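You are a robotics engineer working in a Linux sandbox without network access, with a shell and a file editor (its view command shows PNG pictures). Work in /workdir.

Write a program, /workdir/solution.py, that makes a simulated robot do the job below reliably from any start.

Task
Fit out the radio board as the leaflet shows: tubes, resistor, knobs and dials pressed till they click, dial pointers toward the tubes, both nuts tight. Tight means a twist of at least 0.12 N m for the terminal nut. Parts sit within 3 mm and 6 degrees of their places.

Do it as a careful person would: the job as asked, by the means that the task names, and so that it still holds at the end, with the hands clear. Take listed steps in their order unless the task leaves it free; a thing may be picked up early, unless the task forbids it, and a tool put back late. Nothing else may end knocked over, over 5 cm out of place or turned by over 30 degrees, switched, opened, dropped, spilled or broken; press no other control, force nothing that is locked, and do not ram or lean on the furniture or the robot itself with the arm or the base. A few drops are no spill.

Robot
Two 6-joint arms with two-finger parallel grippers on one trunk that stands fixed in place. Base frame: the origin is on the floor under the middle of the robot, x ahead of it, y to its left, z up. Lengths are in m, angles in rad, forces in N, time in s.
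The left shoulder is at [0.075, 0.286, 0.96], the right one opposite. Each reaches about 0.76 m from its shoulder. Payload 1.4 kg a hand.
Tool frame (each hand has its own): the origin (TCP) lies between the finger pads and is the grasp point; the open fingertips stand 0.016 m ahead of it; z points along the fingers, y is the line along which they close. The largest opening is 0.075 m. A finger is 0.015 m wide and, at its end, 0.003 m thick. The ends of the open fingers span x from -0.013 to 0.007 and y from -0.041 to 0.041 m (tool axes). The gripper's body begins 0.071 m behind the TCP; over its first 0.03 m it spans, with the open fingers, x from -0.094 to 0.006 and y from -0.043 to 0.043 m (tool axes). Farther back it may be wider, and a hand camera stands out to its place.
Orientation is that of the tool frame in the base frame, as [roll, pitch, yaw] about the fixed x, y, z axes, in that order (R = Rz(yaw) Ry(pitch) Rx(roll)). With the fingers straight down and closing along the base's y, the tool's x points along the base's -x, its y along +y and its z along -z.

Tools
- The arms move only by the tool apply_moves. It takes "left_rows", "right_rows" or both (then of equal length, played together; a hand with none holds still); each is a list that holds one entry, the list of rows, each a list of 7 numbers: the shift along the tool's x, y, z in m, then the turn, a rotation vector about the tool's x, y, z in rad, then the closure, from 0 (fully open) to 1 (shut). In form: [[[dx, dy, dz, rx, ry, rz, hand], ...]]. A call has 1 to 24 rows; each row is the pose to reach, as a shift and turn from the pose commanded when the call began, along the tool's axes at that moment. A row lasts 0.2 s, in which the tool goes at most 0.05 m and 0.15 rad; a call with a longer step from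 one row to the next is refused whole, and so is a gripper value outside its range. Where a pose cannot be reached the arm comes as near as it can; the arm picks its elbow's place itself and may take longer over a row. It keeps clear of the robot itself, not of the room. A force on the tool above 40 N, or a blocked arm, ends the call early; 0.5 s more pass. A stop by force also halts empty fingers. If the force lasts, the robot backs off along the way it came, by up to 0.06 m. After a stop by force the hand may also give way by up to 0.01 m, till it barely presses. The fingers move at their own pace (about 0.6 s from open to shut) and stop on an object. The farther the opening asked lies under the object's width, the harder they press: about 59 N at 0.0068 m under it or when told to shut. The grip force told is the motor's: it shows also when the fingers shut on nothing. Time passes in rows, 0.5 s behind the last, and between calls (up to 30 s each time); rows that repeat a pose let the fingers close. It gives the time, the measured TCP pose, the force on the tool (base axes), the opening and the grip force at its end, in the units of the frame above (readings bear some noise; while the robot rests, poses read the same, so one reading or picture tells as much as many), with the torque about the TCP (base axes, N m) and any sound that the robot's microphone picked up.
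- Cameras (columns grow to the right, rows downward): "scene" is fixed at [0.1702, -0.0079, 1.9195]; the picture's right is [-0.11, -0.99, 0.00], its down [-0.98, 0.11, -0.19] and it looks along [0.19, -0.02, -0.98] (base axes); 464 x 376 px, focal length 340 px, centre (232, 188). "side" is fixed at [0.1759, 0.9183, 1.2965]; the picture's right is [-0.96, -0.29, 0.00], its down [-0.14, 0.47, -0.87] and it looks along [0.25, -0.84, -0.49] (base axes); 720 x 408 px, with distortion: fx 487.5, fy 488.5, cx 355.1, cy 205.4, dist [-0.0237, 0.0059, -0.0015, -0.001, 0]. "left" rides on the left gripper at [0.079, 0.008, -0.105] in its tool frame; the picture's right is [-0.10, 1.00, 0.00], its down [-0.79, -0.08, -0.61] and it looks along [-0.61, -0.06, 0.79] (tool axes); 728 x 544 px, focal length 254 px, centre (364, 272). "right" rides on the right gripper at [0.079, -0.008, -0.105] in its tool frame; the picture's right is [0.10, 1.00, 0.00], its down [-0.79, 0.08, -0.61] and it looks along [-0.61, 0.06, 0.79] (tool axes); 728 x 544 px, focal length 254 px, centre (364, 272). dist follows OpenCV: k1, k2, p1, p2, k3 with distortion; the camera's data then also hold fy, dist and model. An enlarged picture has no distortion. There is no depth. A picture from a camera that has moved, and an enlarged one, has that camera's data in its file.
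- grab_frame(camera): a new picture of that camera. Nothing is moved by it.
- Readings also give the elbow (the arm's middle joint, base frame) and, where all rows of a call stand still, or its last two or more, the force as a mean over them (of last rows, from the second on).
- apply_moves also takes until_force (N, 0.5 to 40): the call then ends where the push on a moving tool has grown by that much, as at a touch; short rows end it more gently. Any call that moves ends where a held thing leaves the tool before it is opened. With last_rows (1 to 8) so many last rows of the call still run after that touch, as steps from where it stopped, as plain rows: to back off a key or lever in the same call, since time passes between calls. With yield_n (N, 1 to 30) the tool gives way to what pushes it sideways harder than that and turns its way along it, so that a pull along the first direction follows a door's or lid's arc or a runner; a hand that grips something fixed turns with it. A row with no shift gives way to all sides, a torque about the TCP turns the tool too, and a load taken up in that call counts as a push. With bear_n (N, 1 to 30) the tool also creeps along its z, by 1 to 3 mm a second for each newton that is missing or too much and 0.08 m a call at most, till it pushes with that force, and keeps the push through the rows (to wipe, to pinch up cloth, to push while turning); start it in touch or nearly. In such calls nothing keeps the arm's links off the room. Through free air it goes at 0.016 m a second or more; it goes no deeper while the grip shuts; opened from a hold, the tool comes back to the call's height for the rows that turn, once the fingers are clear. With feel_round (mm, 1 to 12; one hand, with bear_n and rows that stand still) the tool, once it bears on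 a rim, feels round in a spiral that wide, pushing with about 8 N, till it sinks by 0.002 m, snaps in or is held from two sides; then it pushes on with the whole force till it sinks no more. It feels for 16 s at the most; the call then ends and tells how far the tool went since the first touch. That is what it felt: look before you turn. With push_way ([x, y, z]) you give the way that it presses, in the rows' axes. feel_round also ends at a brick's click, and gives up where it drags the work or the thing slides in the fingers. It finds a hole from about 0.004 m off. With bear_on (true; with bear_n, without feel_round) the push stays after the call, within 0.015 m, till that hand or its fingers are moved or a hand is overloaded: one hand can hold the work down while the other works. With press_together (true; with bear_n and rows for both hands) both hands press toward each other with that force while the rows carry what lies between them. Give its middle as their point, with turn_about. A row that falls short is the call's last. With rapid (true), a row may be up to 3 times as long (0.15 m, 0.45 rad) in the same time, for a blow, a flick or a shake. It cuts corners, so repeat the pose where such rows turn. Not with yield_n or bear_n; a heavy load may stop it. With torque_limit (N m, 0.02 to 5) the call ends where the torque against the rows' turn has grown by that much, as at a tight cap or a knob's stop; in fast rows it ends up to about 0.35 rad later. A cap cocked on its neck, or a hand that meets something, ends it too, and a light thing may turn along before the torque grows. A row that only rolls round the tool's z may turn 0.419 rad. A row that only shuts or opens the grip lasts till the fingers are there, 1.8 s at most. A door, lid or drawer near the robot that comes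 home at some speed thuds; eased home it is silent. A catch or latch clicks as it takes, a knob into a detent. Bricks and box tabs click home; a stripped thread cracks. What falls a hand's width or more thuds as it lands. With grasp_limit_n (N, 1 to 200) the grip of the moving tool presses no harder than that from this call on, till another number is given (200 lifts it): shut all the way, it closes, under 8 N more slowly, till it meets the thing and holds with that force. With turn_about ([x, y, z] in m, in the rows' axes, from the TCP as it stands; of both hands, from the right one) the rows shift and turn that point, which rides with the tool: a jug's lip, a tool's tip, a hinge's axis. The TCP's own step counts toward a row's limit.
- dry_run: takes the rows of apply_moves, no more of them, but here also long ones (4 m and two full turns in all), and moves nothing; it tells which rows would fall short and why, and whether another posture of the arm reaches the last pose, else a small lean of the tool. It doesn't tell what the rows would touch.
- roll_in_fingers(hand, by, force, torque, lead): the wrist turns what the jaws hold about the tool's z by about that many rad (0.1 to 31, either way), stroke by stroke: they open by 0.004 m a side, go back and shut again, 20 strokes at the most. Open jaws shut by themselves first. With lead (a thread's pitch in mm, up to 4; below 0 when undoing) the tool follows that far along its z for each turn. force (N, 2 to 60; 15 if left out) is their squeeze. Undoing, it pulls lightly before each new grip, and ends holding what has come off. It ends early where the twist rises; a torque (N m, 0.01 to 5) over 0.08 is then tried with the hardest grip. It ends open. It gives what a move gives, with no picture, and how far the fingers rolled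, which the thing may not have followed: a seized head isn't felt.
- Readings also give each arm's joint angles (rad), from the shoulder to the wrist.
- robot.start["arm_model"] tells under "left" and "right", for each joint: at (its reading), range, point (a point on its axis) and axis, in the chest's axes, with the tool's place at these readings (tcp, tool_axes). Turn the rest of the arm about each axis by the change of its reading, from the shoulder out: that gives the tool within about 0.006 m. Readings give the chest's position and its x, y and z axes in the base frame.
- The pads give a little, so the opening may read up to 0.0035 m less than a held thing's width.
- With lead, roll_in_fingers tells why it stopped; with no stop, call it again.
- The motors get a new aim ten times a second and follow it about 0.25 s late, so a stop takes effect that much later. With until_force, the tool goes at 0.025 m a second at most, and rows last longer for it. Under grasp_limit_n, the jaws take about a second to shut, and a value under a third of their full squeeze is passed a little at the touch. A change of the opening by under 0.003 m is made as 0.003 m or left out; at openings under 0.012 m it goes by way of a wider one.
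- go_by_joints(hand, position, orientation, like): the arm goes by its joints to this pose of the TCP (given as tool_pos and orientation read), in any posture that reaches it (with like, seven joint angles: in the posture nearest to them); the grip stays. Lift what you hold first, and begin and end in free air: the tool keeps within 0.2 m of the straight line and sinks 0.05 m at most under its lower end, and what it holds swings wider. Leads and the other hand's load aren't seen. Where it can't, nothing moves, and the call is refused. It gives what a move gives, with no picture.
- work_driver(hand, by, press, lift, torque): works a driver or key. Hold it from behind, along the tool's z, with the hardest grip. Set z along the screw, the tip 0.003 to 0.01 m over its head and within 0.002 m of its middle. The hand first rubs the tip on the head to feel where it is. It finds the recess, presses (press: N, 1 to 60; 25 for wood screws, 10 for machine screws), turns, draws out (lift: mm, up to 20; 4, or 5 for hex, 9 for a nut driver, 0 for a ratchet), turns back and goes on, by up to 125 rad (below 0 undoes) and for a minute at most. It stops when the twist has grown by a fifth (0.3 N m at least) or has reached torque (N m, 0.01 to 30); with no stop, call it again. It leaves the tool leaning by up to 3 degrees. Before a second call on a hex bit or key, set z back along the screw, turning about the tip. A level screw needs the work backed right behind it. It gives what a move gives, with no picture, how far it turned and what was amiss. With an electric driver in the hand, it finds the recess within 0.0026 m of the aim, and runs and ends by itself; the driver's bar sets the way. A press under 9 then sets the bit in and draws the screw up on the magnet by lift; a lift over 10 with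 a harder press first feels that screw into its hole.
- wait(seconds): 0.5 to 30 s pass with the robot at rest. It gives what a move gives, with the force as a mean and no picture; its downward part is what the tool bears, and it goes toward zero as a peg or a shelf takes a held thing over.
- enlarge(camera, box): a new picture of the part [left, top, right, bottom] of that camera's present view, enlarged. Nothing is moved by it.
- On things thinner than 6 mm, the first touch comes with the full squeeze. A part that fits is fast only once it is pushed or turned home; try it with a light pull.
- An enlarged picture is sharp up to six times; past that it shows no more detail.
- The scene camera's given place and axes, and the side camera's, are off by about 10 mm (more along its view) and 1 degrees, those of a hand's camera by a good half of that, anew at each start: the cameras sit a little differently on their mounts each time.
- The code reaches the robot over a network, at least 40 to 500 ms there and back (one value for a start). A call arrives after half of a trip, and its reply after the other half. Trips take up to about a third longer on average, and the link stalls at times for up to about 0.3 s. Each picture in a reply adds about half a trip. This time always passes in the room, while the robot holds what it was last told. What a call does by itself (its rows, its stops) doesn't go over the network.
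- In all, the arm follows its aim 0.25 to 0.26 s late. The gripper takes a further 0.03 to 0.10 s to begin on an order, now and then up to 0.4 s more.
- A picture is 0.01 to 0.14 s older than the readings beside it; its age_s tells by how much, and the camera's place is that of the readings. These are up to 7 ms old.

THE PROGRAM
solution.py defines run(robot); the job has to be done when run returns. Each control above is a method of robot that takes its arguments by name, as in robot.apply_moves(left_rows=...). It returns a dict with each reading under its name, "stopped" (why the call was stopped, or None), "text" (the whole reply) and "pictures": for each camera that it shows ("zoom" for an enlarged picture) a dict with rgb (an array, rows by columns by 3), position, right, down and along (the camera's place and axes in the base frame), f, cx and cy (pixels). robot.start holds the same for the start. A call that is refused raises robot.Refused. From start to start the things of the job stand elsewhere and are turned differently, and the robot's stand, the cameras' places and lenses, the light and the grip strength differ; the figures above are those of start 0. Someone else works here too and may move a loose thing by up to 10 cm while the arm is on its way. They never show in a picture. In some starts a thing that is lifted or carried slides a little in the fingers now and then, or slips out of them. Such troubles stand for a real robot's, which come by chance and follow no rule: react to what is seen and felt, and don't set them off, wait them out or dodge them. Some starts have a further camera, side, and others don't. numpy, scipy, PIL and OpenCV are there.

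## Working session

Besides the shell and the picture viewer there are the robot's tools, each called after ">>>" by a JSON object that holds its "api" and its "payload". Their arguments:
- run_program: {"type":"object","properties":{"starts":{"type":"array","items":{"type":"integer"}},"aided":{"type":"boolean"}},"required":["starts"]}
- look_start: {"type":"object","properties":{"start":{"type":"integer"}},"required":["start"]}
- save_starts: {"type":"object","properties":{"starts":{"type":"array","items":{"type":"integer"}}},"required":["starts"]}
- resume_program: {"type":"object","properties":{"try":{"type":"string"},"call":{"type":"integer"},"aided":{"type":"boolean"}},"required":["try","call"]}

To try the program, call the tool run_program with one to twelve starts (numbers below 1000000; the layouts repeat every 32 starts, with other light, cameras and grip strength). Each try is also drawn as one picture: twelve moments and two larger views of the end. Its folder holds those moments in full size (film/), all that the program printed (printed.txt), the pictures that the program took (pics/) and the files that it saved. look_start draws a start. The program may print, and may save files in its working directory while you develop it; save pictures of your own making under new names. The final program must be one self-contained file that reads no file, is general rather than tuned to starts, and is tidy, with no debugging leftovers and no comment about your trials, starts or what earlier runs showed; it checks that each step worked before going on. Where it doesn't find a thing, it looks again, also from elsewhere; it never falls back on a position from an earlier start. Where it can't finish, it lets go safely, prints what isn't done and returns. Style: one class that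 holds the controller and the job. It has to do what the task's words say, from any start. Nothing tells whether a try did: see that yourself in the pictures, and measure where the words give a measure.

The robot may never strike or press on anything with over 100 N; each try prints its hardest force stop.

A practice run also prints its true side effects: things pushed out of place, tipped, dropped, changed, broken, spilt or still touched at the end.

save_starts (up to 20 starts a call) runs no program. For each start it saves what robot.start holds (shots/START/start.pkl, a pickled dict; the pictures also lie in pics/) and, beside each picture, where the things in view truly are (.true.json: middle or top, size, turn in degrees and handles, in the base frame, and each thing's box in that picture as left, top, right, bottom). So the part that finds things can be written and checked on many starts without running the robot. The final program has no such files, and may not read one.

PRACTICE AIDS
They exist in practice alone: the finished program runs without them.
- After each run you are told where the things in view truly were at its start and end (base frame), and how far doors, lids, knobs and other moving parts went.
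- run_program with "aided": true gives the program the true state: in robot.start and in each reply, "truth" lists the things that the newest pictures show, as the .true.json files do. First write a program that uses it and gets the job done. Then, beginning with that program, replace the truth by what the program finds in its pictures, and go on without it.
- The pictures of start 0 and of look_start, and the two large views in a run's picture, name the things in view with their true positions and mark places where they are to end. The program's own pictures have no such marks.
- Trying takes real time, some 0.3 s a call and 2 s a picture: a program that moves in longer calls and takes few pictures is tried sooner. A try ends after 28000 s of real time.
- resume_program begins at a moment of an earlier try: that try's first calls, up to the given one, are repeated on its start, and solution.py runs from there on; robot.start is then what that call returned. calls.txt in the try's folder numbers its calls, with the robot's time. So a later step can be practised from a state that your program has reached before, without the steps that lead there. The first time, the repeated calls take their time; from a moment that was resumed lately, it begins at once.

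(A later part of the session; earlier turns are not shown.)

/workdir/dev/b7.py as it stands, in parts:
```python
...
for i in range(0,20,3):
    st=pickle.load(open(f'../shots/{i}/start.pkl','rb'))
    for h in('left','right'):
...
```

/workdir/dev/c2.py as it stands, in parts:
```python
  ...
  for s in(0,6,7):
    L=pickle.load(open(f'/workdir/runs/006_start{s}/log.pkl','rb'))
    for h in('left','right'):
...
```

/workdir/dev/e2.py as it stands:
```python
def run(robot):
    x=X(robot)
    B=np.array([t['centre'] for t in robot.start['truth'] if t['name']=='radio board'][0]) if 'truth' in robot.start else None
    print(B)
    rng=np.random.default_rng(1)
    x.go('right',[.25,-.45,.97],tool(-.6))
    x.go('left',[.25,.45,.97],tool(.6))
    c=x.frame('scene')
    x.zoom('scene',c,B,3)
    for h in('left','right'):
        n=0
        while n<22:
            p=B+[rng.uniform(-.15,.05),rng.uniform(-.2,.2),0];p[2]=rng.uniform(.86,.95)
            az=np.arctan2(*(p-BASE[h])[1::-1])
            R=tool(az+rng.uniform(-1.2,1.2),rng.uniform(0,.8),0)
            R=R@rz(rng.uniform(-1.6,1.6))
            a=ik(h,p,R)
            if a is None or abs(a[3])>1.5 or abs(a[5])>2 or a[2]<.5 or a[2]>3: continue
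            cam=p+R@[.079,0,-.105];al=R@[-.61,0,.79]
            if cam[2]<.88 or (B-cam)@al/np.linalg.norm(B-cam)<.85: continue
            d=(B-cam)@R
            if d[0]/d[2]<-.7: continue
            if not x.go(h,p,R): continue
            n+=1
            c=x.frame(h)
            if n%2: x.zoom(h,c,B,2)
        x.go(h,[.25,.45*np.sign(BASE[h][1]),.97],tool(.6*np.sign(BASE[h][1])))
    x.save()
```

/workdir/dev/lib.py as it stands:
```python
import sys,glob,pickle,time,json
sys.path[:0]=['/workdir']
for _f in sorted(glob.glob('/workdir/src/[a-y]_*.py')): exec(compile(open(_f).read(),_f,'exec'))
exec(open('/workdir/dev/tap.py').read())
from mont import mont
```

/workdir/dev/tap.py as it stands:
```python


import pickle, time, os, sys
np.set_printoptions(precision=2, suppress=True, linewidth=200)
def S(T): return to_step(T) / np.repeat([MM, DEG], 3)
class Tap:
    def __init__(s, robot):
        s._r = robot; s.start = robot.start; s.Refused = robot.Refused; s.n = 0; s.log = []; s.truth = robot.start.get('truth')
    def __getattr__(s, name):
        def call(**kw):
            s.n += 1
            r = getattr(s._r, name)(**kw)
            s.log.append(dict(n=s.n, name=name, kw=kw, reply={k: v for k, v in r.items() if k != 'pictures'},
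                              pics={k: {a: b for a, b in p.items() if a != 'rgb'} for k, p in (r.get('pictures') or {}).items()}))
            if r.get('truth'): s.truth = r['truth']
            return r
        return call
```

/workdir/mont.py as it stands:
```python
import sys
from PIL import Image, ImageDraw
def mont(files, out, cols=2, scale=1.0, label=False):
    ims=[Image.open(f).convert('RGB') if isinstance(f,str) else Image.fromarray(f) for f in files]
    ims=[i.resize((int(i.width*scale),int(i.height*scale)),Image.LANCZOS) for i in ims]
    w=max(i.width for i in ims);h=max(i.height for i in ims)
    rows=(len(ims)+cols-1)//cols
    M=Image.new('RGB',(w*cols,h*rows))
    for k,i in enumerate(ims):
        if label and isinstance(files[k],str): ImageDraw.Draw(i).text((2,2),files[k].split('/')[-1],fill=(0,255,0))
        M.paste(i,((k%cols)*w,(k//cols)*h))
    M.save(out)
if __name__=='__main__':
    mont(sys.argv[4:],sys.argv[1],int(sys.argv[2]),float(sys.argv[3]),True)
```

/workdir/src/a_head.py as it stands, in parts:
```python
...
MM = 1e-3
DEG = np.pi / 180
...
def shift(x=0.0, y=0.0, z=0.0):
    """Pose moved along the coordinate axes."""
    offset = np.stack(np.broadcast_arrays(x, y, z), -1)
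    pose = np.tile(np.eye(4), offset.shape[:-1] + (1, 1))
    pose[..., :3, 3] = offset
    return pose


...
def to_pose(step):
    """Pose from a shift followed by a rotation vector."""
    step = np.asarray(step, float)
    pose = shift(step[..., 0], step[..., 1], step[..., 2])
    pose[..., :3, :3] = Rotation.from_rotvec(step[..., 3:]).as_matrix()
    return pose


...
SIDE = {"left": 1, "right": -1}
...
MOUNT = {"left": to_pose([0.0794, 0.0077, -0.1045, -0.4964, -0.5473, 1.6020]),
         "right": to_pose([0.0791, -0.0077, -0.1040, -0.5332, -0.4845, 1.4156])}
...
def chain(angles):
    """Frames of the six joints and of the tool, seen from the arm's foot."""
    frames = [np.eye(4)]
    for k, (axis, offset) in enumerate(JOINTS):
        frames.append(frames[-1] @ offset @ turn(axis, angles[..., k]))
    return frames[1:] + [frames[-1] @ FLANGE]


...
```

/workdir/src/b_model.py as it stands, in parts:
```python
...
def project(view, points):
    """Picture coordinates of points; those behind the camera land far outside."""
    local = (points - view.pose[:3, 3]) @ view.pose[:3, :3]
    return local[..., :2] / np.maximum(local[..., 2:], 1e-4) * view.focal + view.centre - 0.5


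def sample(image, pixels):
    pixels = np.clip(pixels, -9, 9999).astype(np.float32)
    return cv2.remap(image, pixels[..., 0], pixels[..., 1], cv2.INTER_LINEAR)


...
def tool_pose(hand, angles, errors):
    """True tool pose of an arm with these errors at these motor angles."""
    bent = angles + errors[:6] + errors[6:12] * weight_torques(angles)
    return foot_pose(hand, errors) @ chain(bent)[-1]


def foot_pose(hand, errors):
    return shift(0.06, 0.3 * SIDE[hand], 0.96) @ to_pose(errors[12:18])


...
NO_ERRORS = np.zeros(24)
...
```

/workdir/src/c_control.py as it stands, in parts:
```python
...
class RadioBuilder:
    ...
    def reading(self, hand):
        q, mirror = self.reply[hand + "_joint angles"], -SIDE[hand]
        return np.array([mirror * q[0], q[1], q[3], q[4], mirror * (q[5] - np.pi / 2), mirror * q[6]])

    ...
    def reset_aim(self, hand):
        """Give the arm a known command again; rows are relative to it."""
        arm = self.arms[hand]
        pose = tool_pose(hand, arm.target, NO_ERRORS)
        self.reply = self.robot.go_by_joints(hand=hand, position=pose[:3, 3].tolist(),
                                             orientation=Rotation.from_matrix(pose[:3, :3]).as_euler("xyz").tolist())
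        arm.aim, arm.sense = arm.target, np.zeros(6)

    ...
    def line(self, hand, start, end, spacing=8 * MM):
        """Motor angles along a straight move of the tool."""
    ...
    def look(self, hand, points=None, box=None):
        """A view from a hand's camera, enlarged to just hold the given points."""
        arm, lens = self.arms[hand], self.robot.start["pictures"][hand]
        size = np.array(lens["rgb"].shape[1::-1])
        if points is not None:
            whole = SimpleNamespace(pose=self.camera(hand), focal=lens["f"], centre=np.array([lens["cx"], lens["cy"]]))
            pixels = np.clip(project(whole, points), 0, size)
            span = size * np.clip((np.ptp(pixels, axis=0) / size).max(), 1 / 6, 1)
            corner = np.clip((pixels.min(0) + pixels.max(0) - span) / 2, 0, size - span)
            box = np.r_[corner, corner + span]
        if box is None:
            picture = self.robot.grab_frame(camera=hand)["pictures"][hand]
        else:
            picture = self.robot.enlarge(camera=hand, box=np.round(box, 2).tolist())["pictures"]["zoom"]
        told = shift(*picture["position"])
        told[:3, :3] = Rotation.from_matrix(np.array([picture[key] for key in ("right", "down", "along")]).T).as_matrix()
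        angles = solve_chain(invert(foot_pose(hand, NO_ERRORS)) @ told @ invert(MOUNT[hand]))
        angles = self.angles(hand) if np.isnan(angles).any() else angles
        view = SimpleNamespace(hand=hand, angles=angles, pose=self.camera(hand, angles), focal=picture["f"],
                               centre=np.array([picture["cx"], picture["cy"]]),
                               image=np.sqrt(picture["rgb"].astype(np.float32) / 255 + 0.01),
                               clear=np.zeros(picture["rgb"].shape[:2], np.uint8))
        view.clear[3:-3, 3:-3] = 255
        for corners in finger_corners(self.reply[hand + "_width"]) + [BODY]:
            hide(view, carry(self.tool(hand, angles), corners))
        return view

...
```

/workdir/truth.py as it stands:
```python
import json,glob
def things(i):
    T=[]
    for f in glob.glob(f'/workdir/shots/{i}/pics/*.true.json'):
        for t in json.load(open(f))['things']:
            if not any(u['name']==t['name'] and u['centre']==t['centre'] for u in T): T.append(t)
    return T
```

View /workdir/tmp/m1.png

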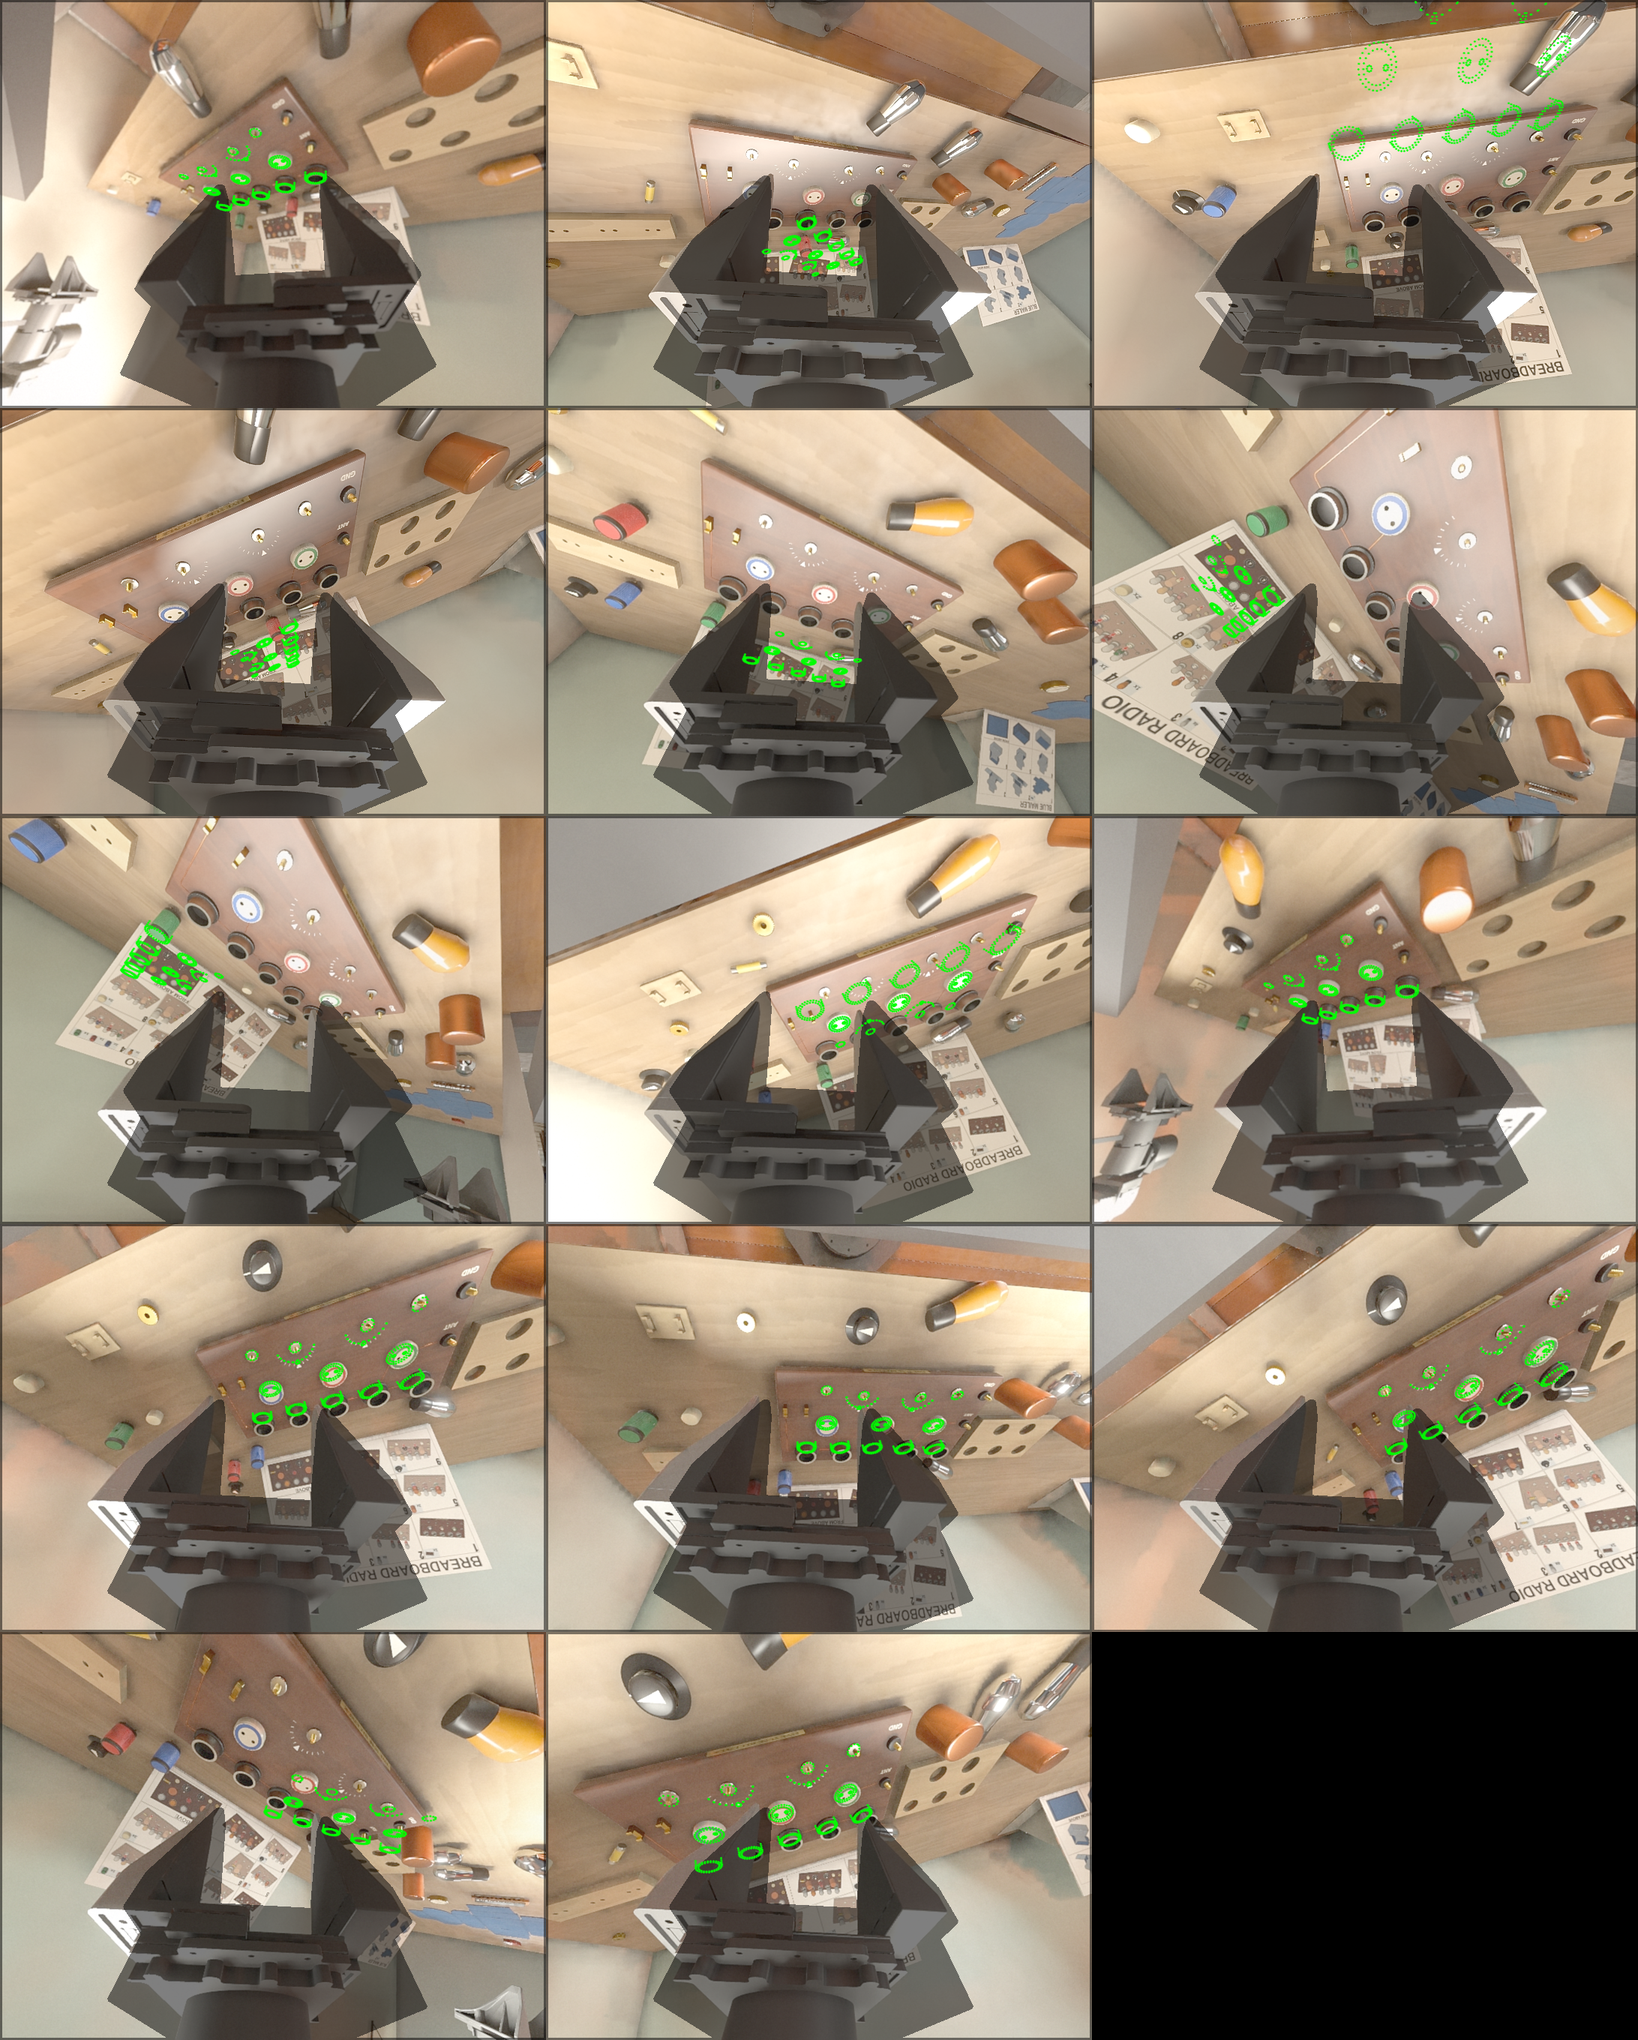

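```bash
cd /workdir; ls runs/011_start0/pics | head -20; python - <<'E'
exec(open('dev/lib.py').read())
D=pickle.load(open('runs/011_start0/log.pkl','rb'));L={e['n']:e for e in D['log']}
print(L[6]['reply'].keys())
for h in SIDE:
    O=[]
    for v in D['views']:
        if v['hand']!=h: continue
        r=L[v['n']-1]['reply'];T=shift(*r[h+'_tool_pos']);T[:3,:3]=Rotation.from_euler('xyz',r[h+'_orientation']).as_matrix()
        C=tool_pose(h,v['angles'],NO_ERRORS);J=tool_pose(h,v['read'],NO_ERRORS);G=tool_pose(h,v['target'],NO_ERRORS)
        d=lambda A,B:np.r_[(A[:3,3]-B[:3,3])/MM,Rotation.from_matrix(A[:3,:3]@B[:3,:3].T).as_rotvec()/DEG]
        O.append(np.r_[d(C,J),d(T,J),d(C,T),d(C,G),d(J,G),d(T,G)])
    O=np.array(O)
    for k,n in enumerate(('cam-joint','tool-joint','cam-tool','cam-target','joint-target','tool-target')): print(h,n,O[:,6*k:6*k+6].mean(0),O[:,6*k:6*k+6].std(0))
E
```

```text
000_left.json
000_left.png
000_right.json
000_right.png
000_scene.json
000_scene.png
000_side.json
000_side.png
008_zoom.json
008_zoom.png
010_zoom.json
010_zoom.png
015_zoom.json
015_zoom.png
019_zoom.json
019_zoom.png
023_zoom.json
023_zoom.png
026_zoom.json
026_zoom.png
dict_keys(['stopped', 'text', '1.28 times; it has an f, cx and cy of its own'])
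left cam-joint [ 0.12  1.01  0.11 -0.02 -0.05  0.02] [0.3  0.52 0.85 0.09 0.14 0.06]
left tool-joint [-0.06  0.01  0.09  0.02 -0.02  0.01] [0.33 0.32 0.42 0.06 0.05 0.05]
left cam-tool [ 0.19  1.    0.02 -0.04 -0.04  0.02] [0.32 0.5  0.61 0.08 0.14 0.07]
left cam-target [-0.02  1.09  0.01  0.06 -0.04  0.05] [1.55 0.96 1.63 0.14 0.27 0.19]
left joint-target [-0.14  0.08 -0.1   0.09  0.02  0.03] [1.43 0.93 1.35 0.13 0.21 0.2 ]
left tool-target [-0.2   0.09 -0.01  0.1   0.    0.03] [1.52 0.95 1.38 0.12 0.2  0.21]
right cam-joint [ 0.98 -1.29 -0.32 -0.01 -0.   -0.  ] [0.52 0.7  0.37 0.06 0.08 0.1 ]
right tool-joint [-0.12 -0.   -0.07  0.02  0.01 -0.  ] [0.19 0.26 0.3  0.04 0.07 0.05]
right cam-tool [ 1.1  -1.29 -0.25 -0.03 -0.01 -0.  ] [0.59 0.59 0.45 0.08 0.08 0.08]
right cam-target [ 1.03 -1.23 -0.51 -0.11 -0.03 -0.07] [1.03 1.27 1.2  0.15 0.2  0.2 ]
right joint-target [ 0.05  0.06 -0.19 -0.1  -0.03 -0.07] [1.12 1.17 1.35 0.16 0.24 0.21]
right tool-target [-0.08  0.06 -0.26 -0.08 -0.02 -0.07] [1.12 1.11 1.37 0.16 0.23 0.2 ]
```

```bash
cd /workdir; python - <<'E'
exec(open('dev/lib.py').read())
def told(c):
    T=shift(*c['position']);T[:3,:3]=Rotation.from_matrix(np.array([c['right'],c['down'],c['along']]).T).as_matrix();return T
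def rd(h,r):
    q,m=r[h+'_joint angles'],-SIDE[h];return np.array([m*q[0],q[1],q[3],q[4],m*(q[5]-np.pi/2),m*q[6]])
for s in(0,6,7):
    L=pickle.load(open(f'runs/006_start{s}/log.pkl','rb'))
    for h in SIDE:
        E=[e for e in L if e['kind']=='pic' and e['h']==h];C=np.array([told(e['c']) for e in E]);A=np.array([rd(h,e['st']) for e in E])
        for name,use in(('mount',[1,0,0]),('base',[0,1,0]),('joint',[0,0,1]),('m+b',[1,1,0]),('all',[1,1,1])):
            def f(x):
                T=foot_pose(h,NO_ERRORS)@to_pose(x[6:12]*use[1])@chain(A+x[12:]*use[2])[-1]@MOUNT[h]@to_pose(x[:6]*use[0])
                return np.r_[(np.c_[(C[:,:3,3]-T[:,:3,3])/MM,Rotation.from_matrix(C[:,:3,:3]@T[:,:3,:3].transpose(0,2,1)).as_rotvec()/DEG*5]).ravel(),x*30]
            r=least_squares(f,np.zeros(18));e=r.fun[:-18].reshape(-1,6)
            print(s,h,name,np.sqrt((e**2).mean(0))/[1,1,1,5,5,5],(r.x/np.r_[np.repeat([MM,DEG,MM,DEG],3),[DEG]*6])[np.repeat(use,6)>0])
E
```

```text
0 left mount [0.51 0.95 0.54 0.08 0.1  0.12] [ 0.27 -0.08 -0.26 -0.03  0.   -0.  ]
0 left base [0.41 0.48 0.48 0.09 0.1  0.12] [-0.09  0.91 -0.25 -0.   -0.03  0.01]
0 left joint [0.44 0.51 0.51 0.09 0.11 0.12] [ 0.09 -0.14  0.23 -0.11  0.01  0.07]
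0 left m+b [0.4  0.45 0.49 0.09 0.1  0.12] [-0.25  0.2  -0.04 -0.02  0.01 -0.02  0.09  1.16 -0.36  0.01 -0.03 -0.01]
0 left all [0.37 0.45 0.46 0.08 0.1  0.12] [-0.24  0.17 -0.02 -0.01  0.   -0.01 -0.03  1.3   0.05 -0.14 -0.2  -0.01 -0.01  0.29  0.01 -0.08 -0.   -0.01]
0 right mount [0.71 0.69 0.43 0.1  0.1  0.1 ] [-1.14  0.06  0.61  0.03 -0.   -0.01]
0 right base [0.43 0.4  0.36 0.1  0.11 0.11] [ 1.   -1.21 -0.3  -0.01  0.    0.02]
0 right joint [0.53 0.49 0.37 0.09 0.12 0.11] [-0.21  0.04  0.04 -0.09 -0.08 -0.22]
0 right m+b [0.39 0.4  0.33 0.1  0.1  0.1 ] [-0.29  0.34 -0.33  0.04 -0.   -0.    1.03 -0.87 -0.86 -0.   -0.02 -0.  ]
0 right all [0.38 0.36 0.32 0.1  0.1  0.1 ] [-0.31  0.28 -0.33  0.04 -0.01  0.    1.45 -0.61 -0.26 -0.09 -0.01 -0.01 -0.01 -0.14  0.21 -0.14 -0.08  0.  ]
6 left mount [0.76 0.41 0.32 0.04 0.06 0.08] [ 0.04 -0.1  -0.41 -0.01 -0.02 -0.02]
6 left base [0.41 0.37 0.28 0.04 0.06 0.08] [-0.75  0.22 -0.16 -0.03 -0.02 -0.01]
6 left joint [0.42 0.37 0.32 0.04 0.06 0.08] [-0.05 -0.16  0.21 -0.08  0.   -0.05]
6 left m+b [0.36 0.35 0.26 0.03 0.06 0.08] [ 0.16  0.55 -0.41  0.01  0.   -0.03 -0.67  0.11 -0.81 -0.02 -0.03 -0.02]
6 left all [0.35 0.35 0.26 0.03 0.06 0.08] [ 0.19  0.54 -0.4   0.01 -0.   -0.02 -0.58  0.02 -0.83 -0.02 -0.03 -0.01 -0.01 -0.03  0.03 -0.    0.01 -0.01]
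6 right mount [0.69 0.73 0.34 0.08 0.06 0.09] [ 0.01  0.07  0.31  0.02  0.02 -0.05]
6 right base [0.46 0.45 0.3  0.08 0.06 0.09] [ 0.77  0.38  0.13 -0.04  0.    0.05]
6 right joint [0.46 0.45 0.41 0.08 0.06 0.09] [ 0.02  0.18 -0.22  0.06  0.02 -0.03]
6 right m+b [0.43 0.34 0.27 0.08 0.06 0.09] [ 0.01  0.29 -0.8   0.01 -0.02  0.01  1.2   0.54 -0.56 -0.04 -0.01  0.06]
6 right all [0.43 0.35 0.25 0.08 0.06 0.09] [-0.01  0.33 -0.85  0.   -0.01  0.    1.35  0.66 -0.99 -0.08  0.05  0.03  0.03 -0.13 -0.02  0.08  0.01  0.01]
7 left mount [0.65 0.56 0.36 0.09 0.08 0.09] [ 0.05  0.06 -0.32 -0.04  0.03  0.01]
7 left base [0.39 0.45 0.33 0.07 0.07 0.09] [-0.7   0.32  0.02  0.05 -0.05  0.03]
7 left joint [0.41 0.49 0.36 0.07 0.07 0.09] [-0.02 -0.15  0.2  -0.05 -0.08 -0.03]
7 left m+b [0.35 0.36 0.34 0.07 0.06 0.09] [ 0.12  0.71 -0.4  -0.04 -0.   -0.   -0.72  0.15 -0.64  0.05 -0.03  0.03]
7 left all [0.36 0.35 0.33 0.07 0.06 0.09] [ 0.12  0.69 -0.4  -0.04 -0.01  0.   -0.78  0.17 -0.34  0.   -0.02  0.01  0.01  0.05  0.03 -0.06 -0.05  0.  ]
7 right mount [0.68 0.66 0.51 0.09 0.09 0.11] [-0.31  0.13  0.46 -0.07  0.03  0.  ]
7 right base [0.36 0.44 0.5  0.07 0.07 0.11] [ 1.08 -0.   -0.51  0.05 -0.09  0.03]
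7 right joint [0.34 0.46 0.52 0.07 0.08 0.11] [-0.08  0.1  -0.13 -0.09 -0.03 -0.1 ]
7 right m+b [0.34 0.39 0.46 0.07 0.07 0.11] [-0.12  0.36 -0.75 -0.    0.02  0.01  1.34  0.3  -1.18  0.04 -0.09  0.01]
7 right all [0.36 0.4  0.43 0.07 0.07 0.11] [-0.13  0.33 -0.71  0.01  0.02  0.01  1.05  0.09 -1.1  -0.04 -0.16 -0.01 -0.01  0.08 -0.08  0.   -0.12 -0.  ]
```

```bash
cd /workdir; python - <<'E'
exec(open('dev/lib.py').read())
from truth import things
ims=[]
gx,gy=np.meshgrid(np.arange(1.05,-.1,-.004),np.arange(1.0,-.9,-.004),indexing='ij')
for i in range(20):
    c=pickle.load(open(f'shots/{i}/start.pkl','rb'))['pictures']['scene']
    T=shift(*c['position']);T[:3,:3]=np.array([c['right'],c['down'],c['along']]).T
    v=SimpleNamespace(pose=T,focal=c['f'],centre=np.array([c['cx'],c['cy']]))
    im=sample((255*(c['rgb']/255)**.7).astype(np.uint8),project(v,np.stack([gx,gy,gx*0+.74],-1)))
    for y in(-.4,-.5,-.6,-.7): cv2.line(im,(int((1-y)/.004),0),(int((1-y)/.004),25),(0,255,0),1)
    for x in(.1,.2,.3,.8,.9): cv2.line(im,(0,int((1.05-x)/.004)),(25,int((1.05-x)/.004)),(0,255,0),1)
    b=[t for t in things(i) if t['name']=='radio board'][0]
    cv2.putText(im,f"{i} {b['centre'][:2]} {b['yaw']}",(30,15),0,.5,(0,255,255),1);ims.append(im)
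mont(ims,'tmp/m1.png',4,1)
E
```

```text
(no output)
```

View /workdir/tmp/m1.png

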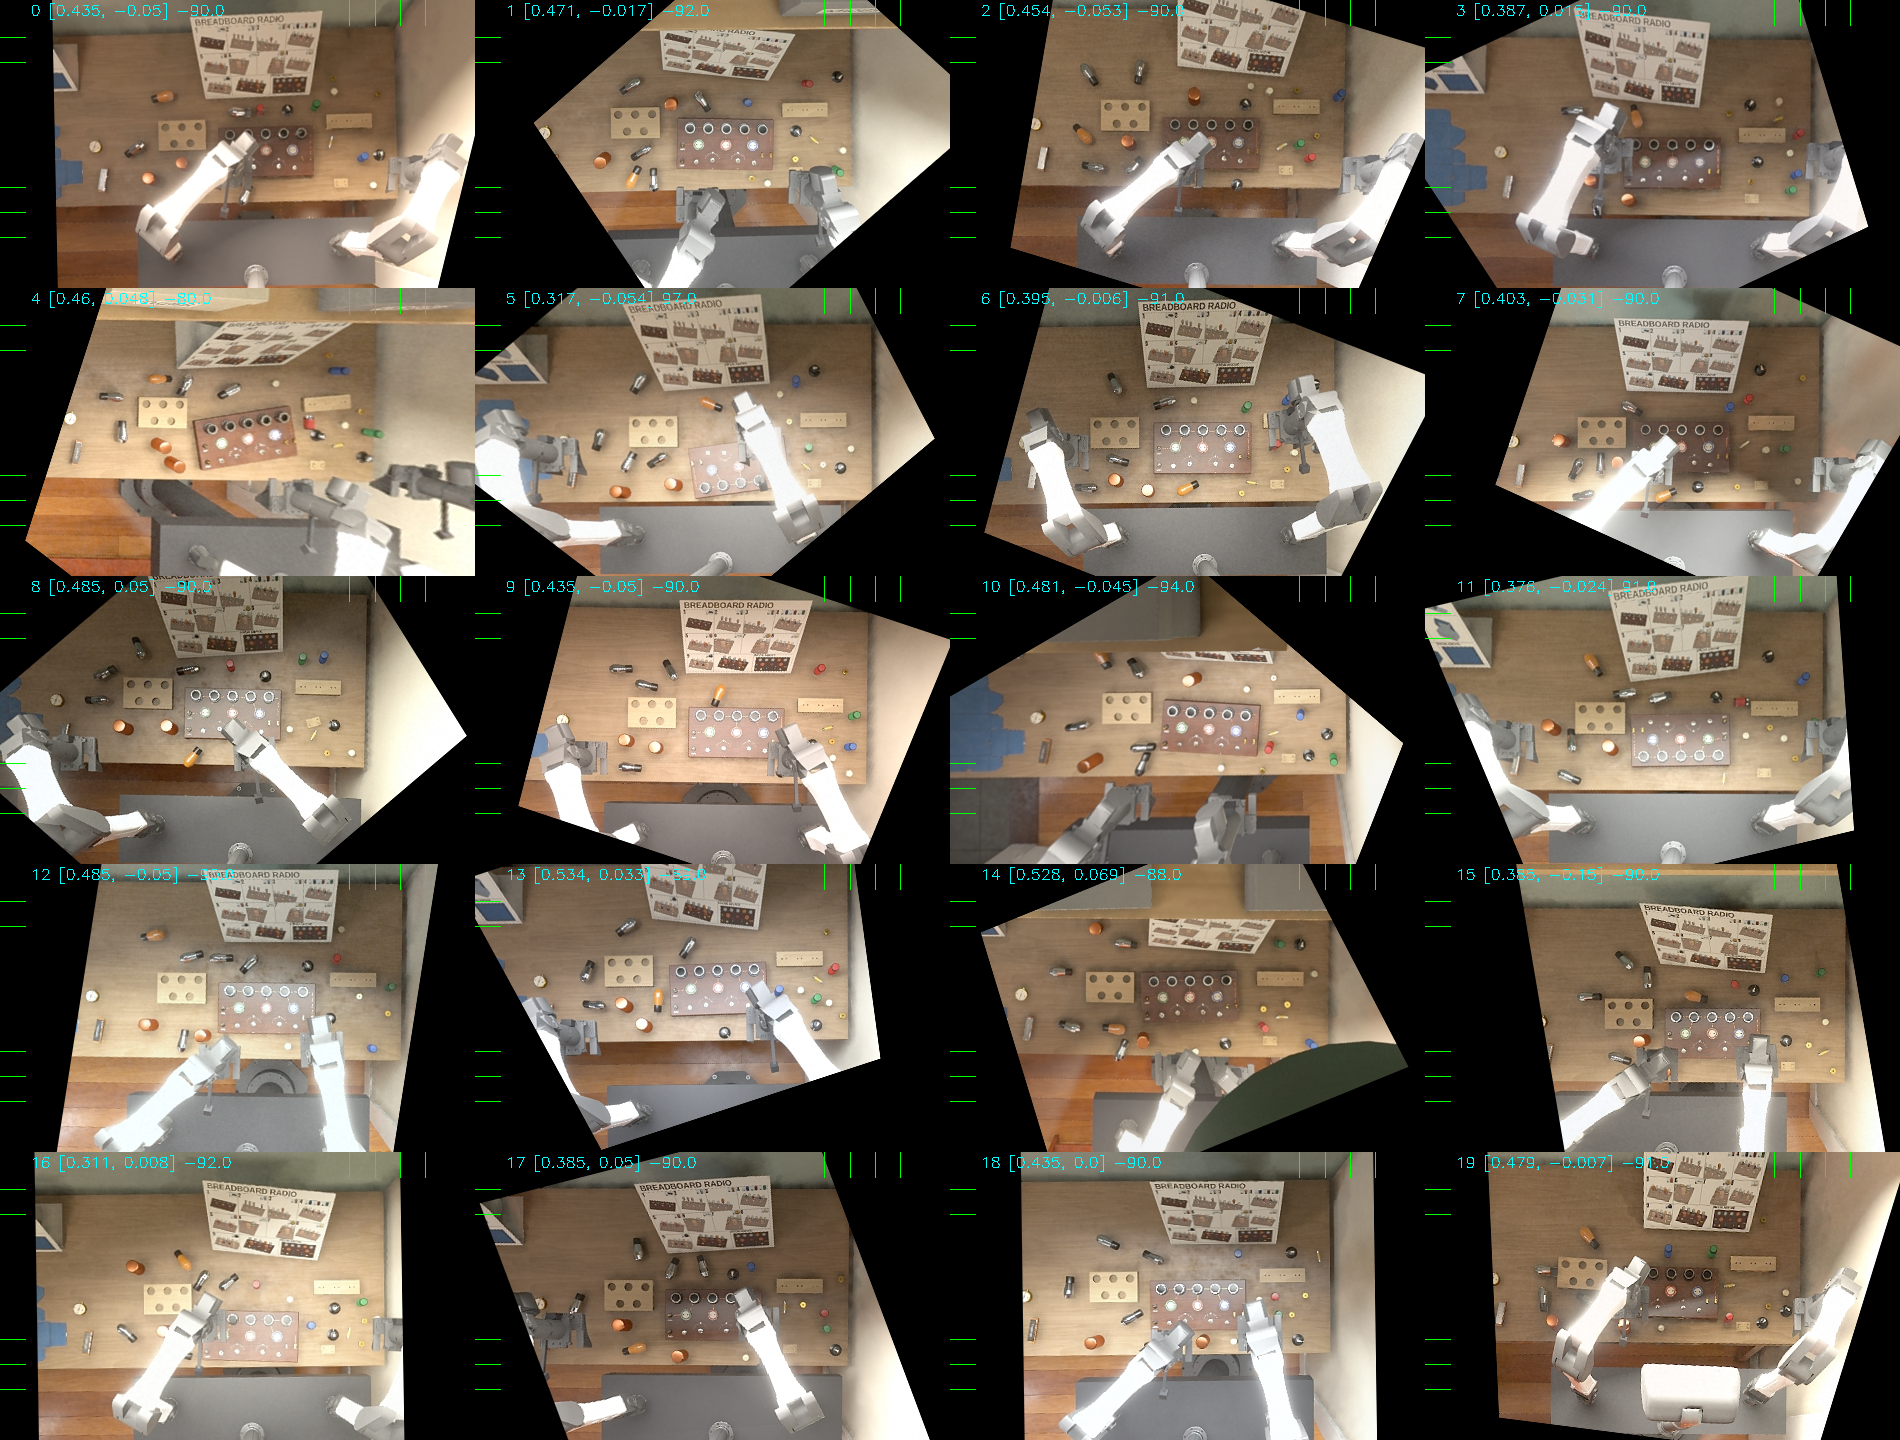

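```bash
cd /workdir; cat >> dev/lib.py <<'E'
def load(run):
    d=glob.glob(f'/workdir/runs/{run}')[0];D=pickle.load(open(d+'/log.pkl','rb'))
    F=sorted((f for f in glob.glob(d+'/pics/*.png') if not f.split('/')[-1].startswith('000')),key=lambda f:int(f.split('/')[-1].split('_')[0]))
    P=[e for e in D['log'] if e['pics']]
    assert len(F)==len(P),(len(F),len(P))
    for e,f in zip(P,F): e['file']=f
    D['by']={e['n']:e for e in D['log']};return D
def rgb(f): return cv2.cvtColor(cv2.imread(f),cv2.COLOR_BGR2RGB)
E
python - <<'E'
exec(open('dev/lib.py').read())
D=load('011_start0')
mont([D['by'][v['n']]['file'] for v in D['views'] if v['tag']!='cal'],'tmp/m1.png',4,.66,True)
E
```

```text
(no output)
```

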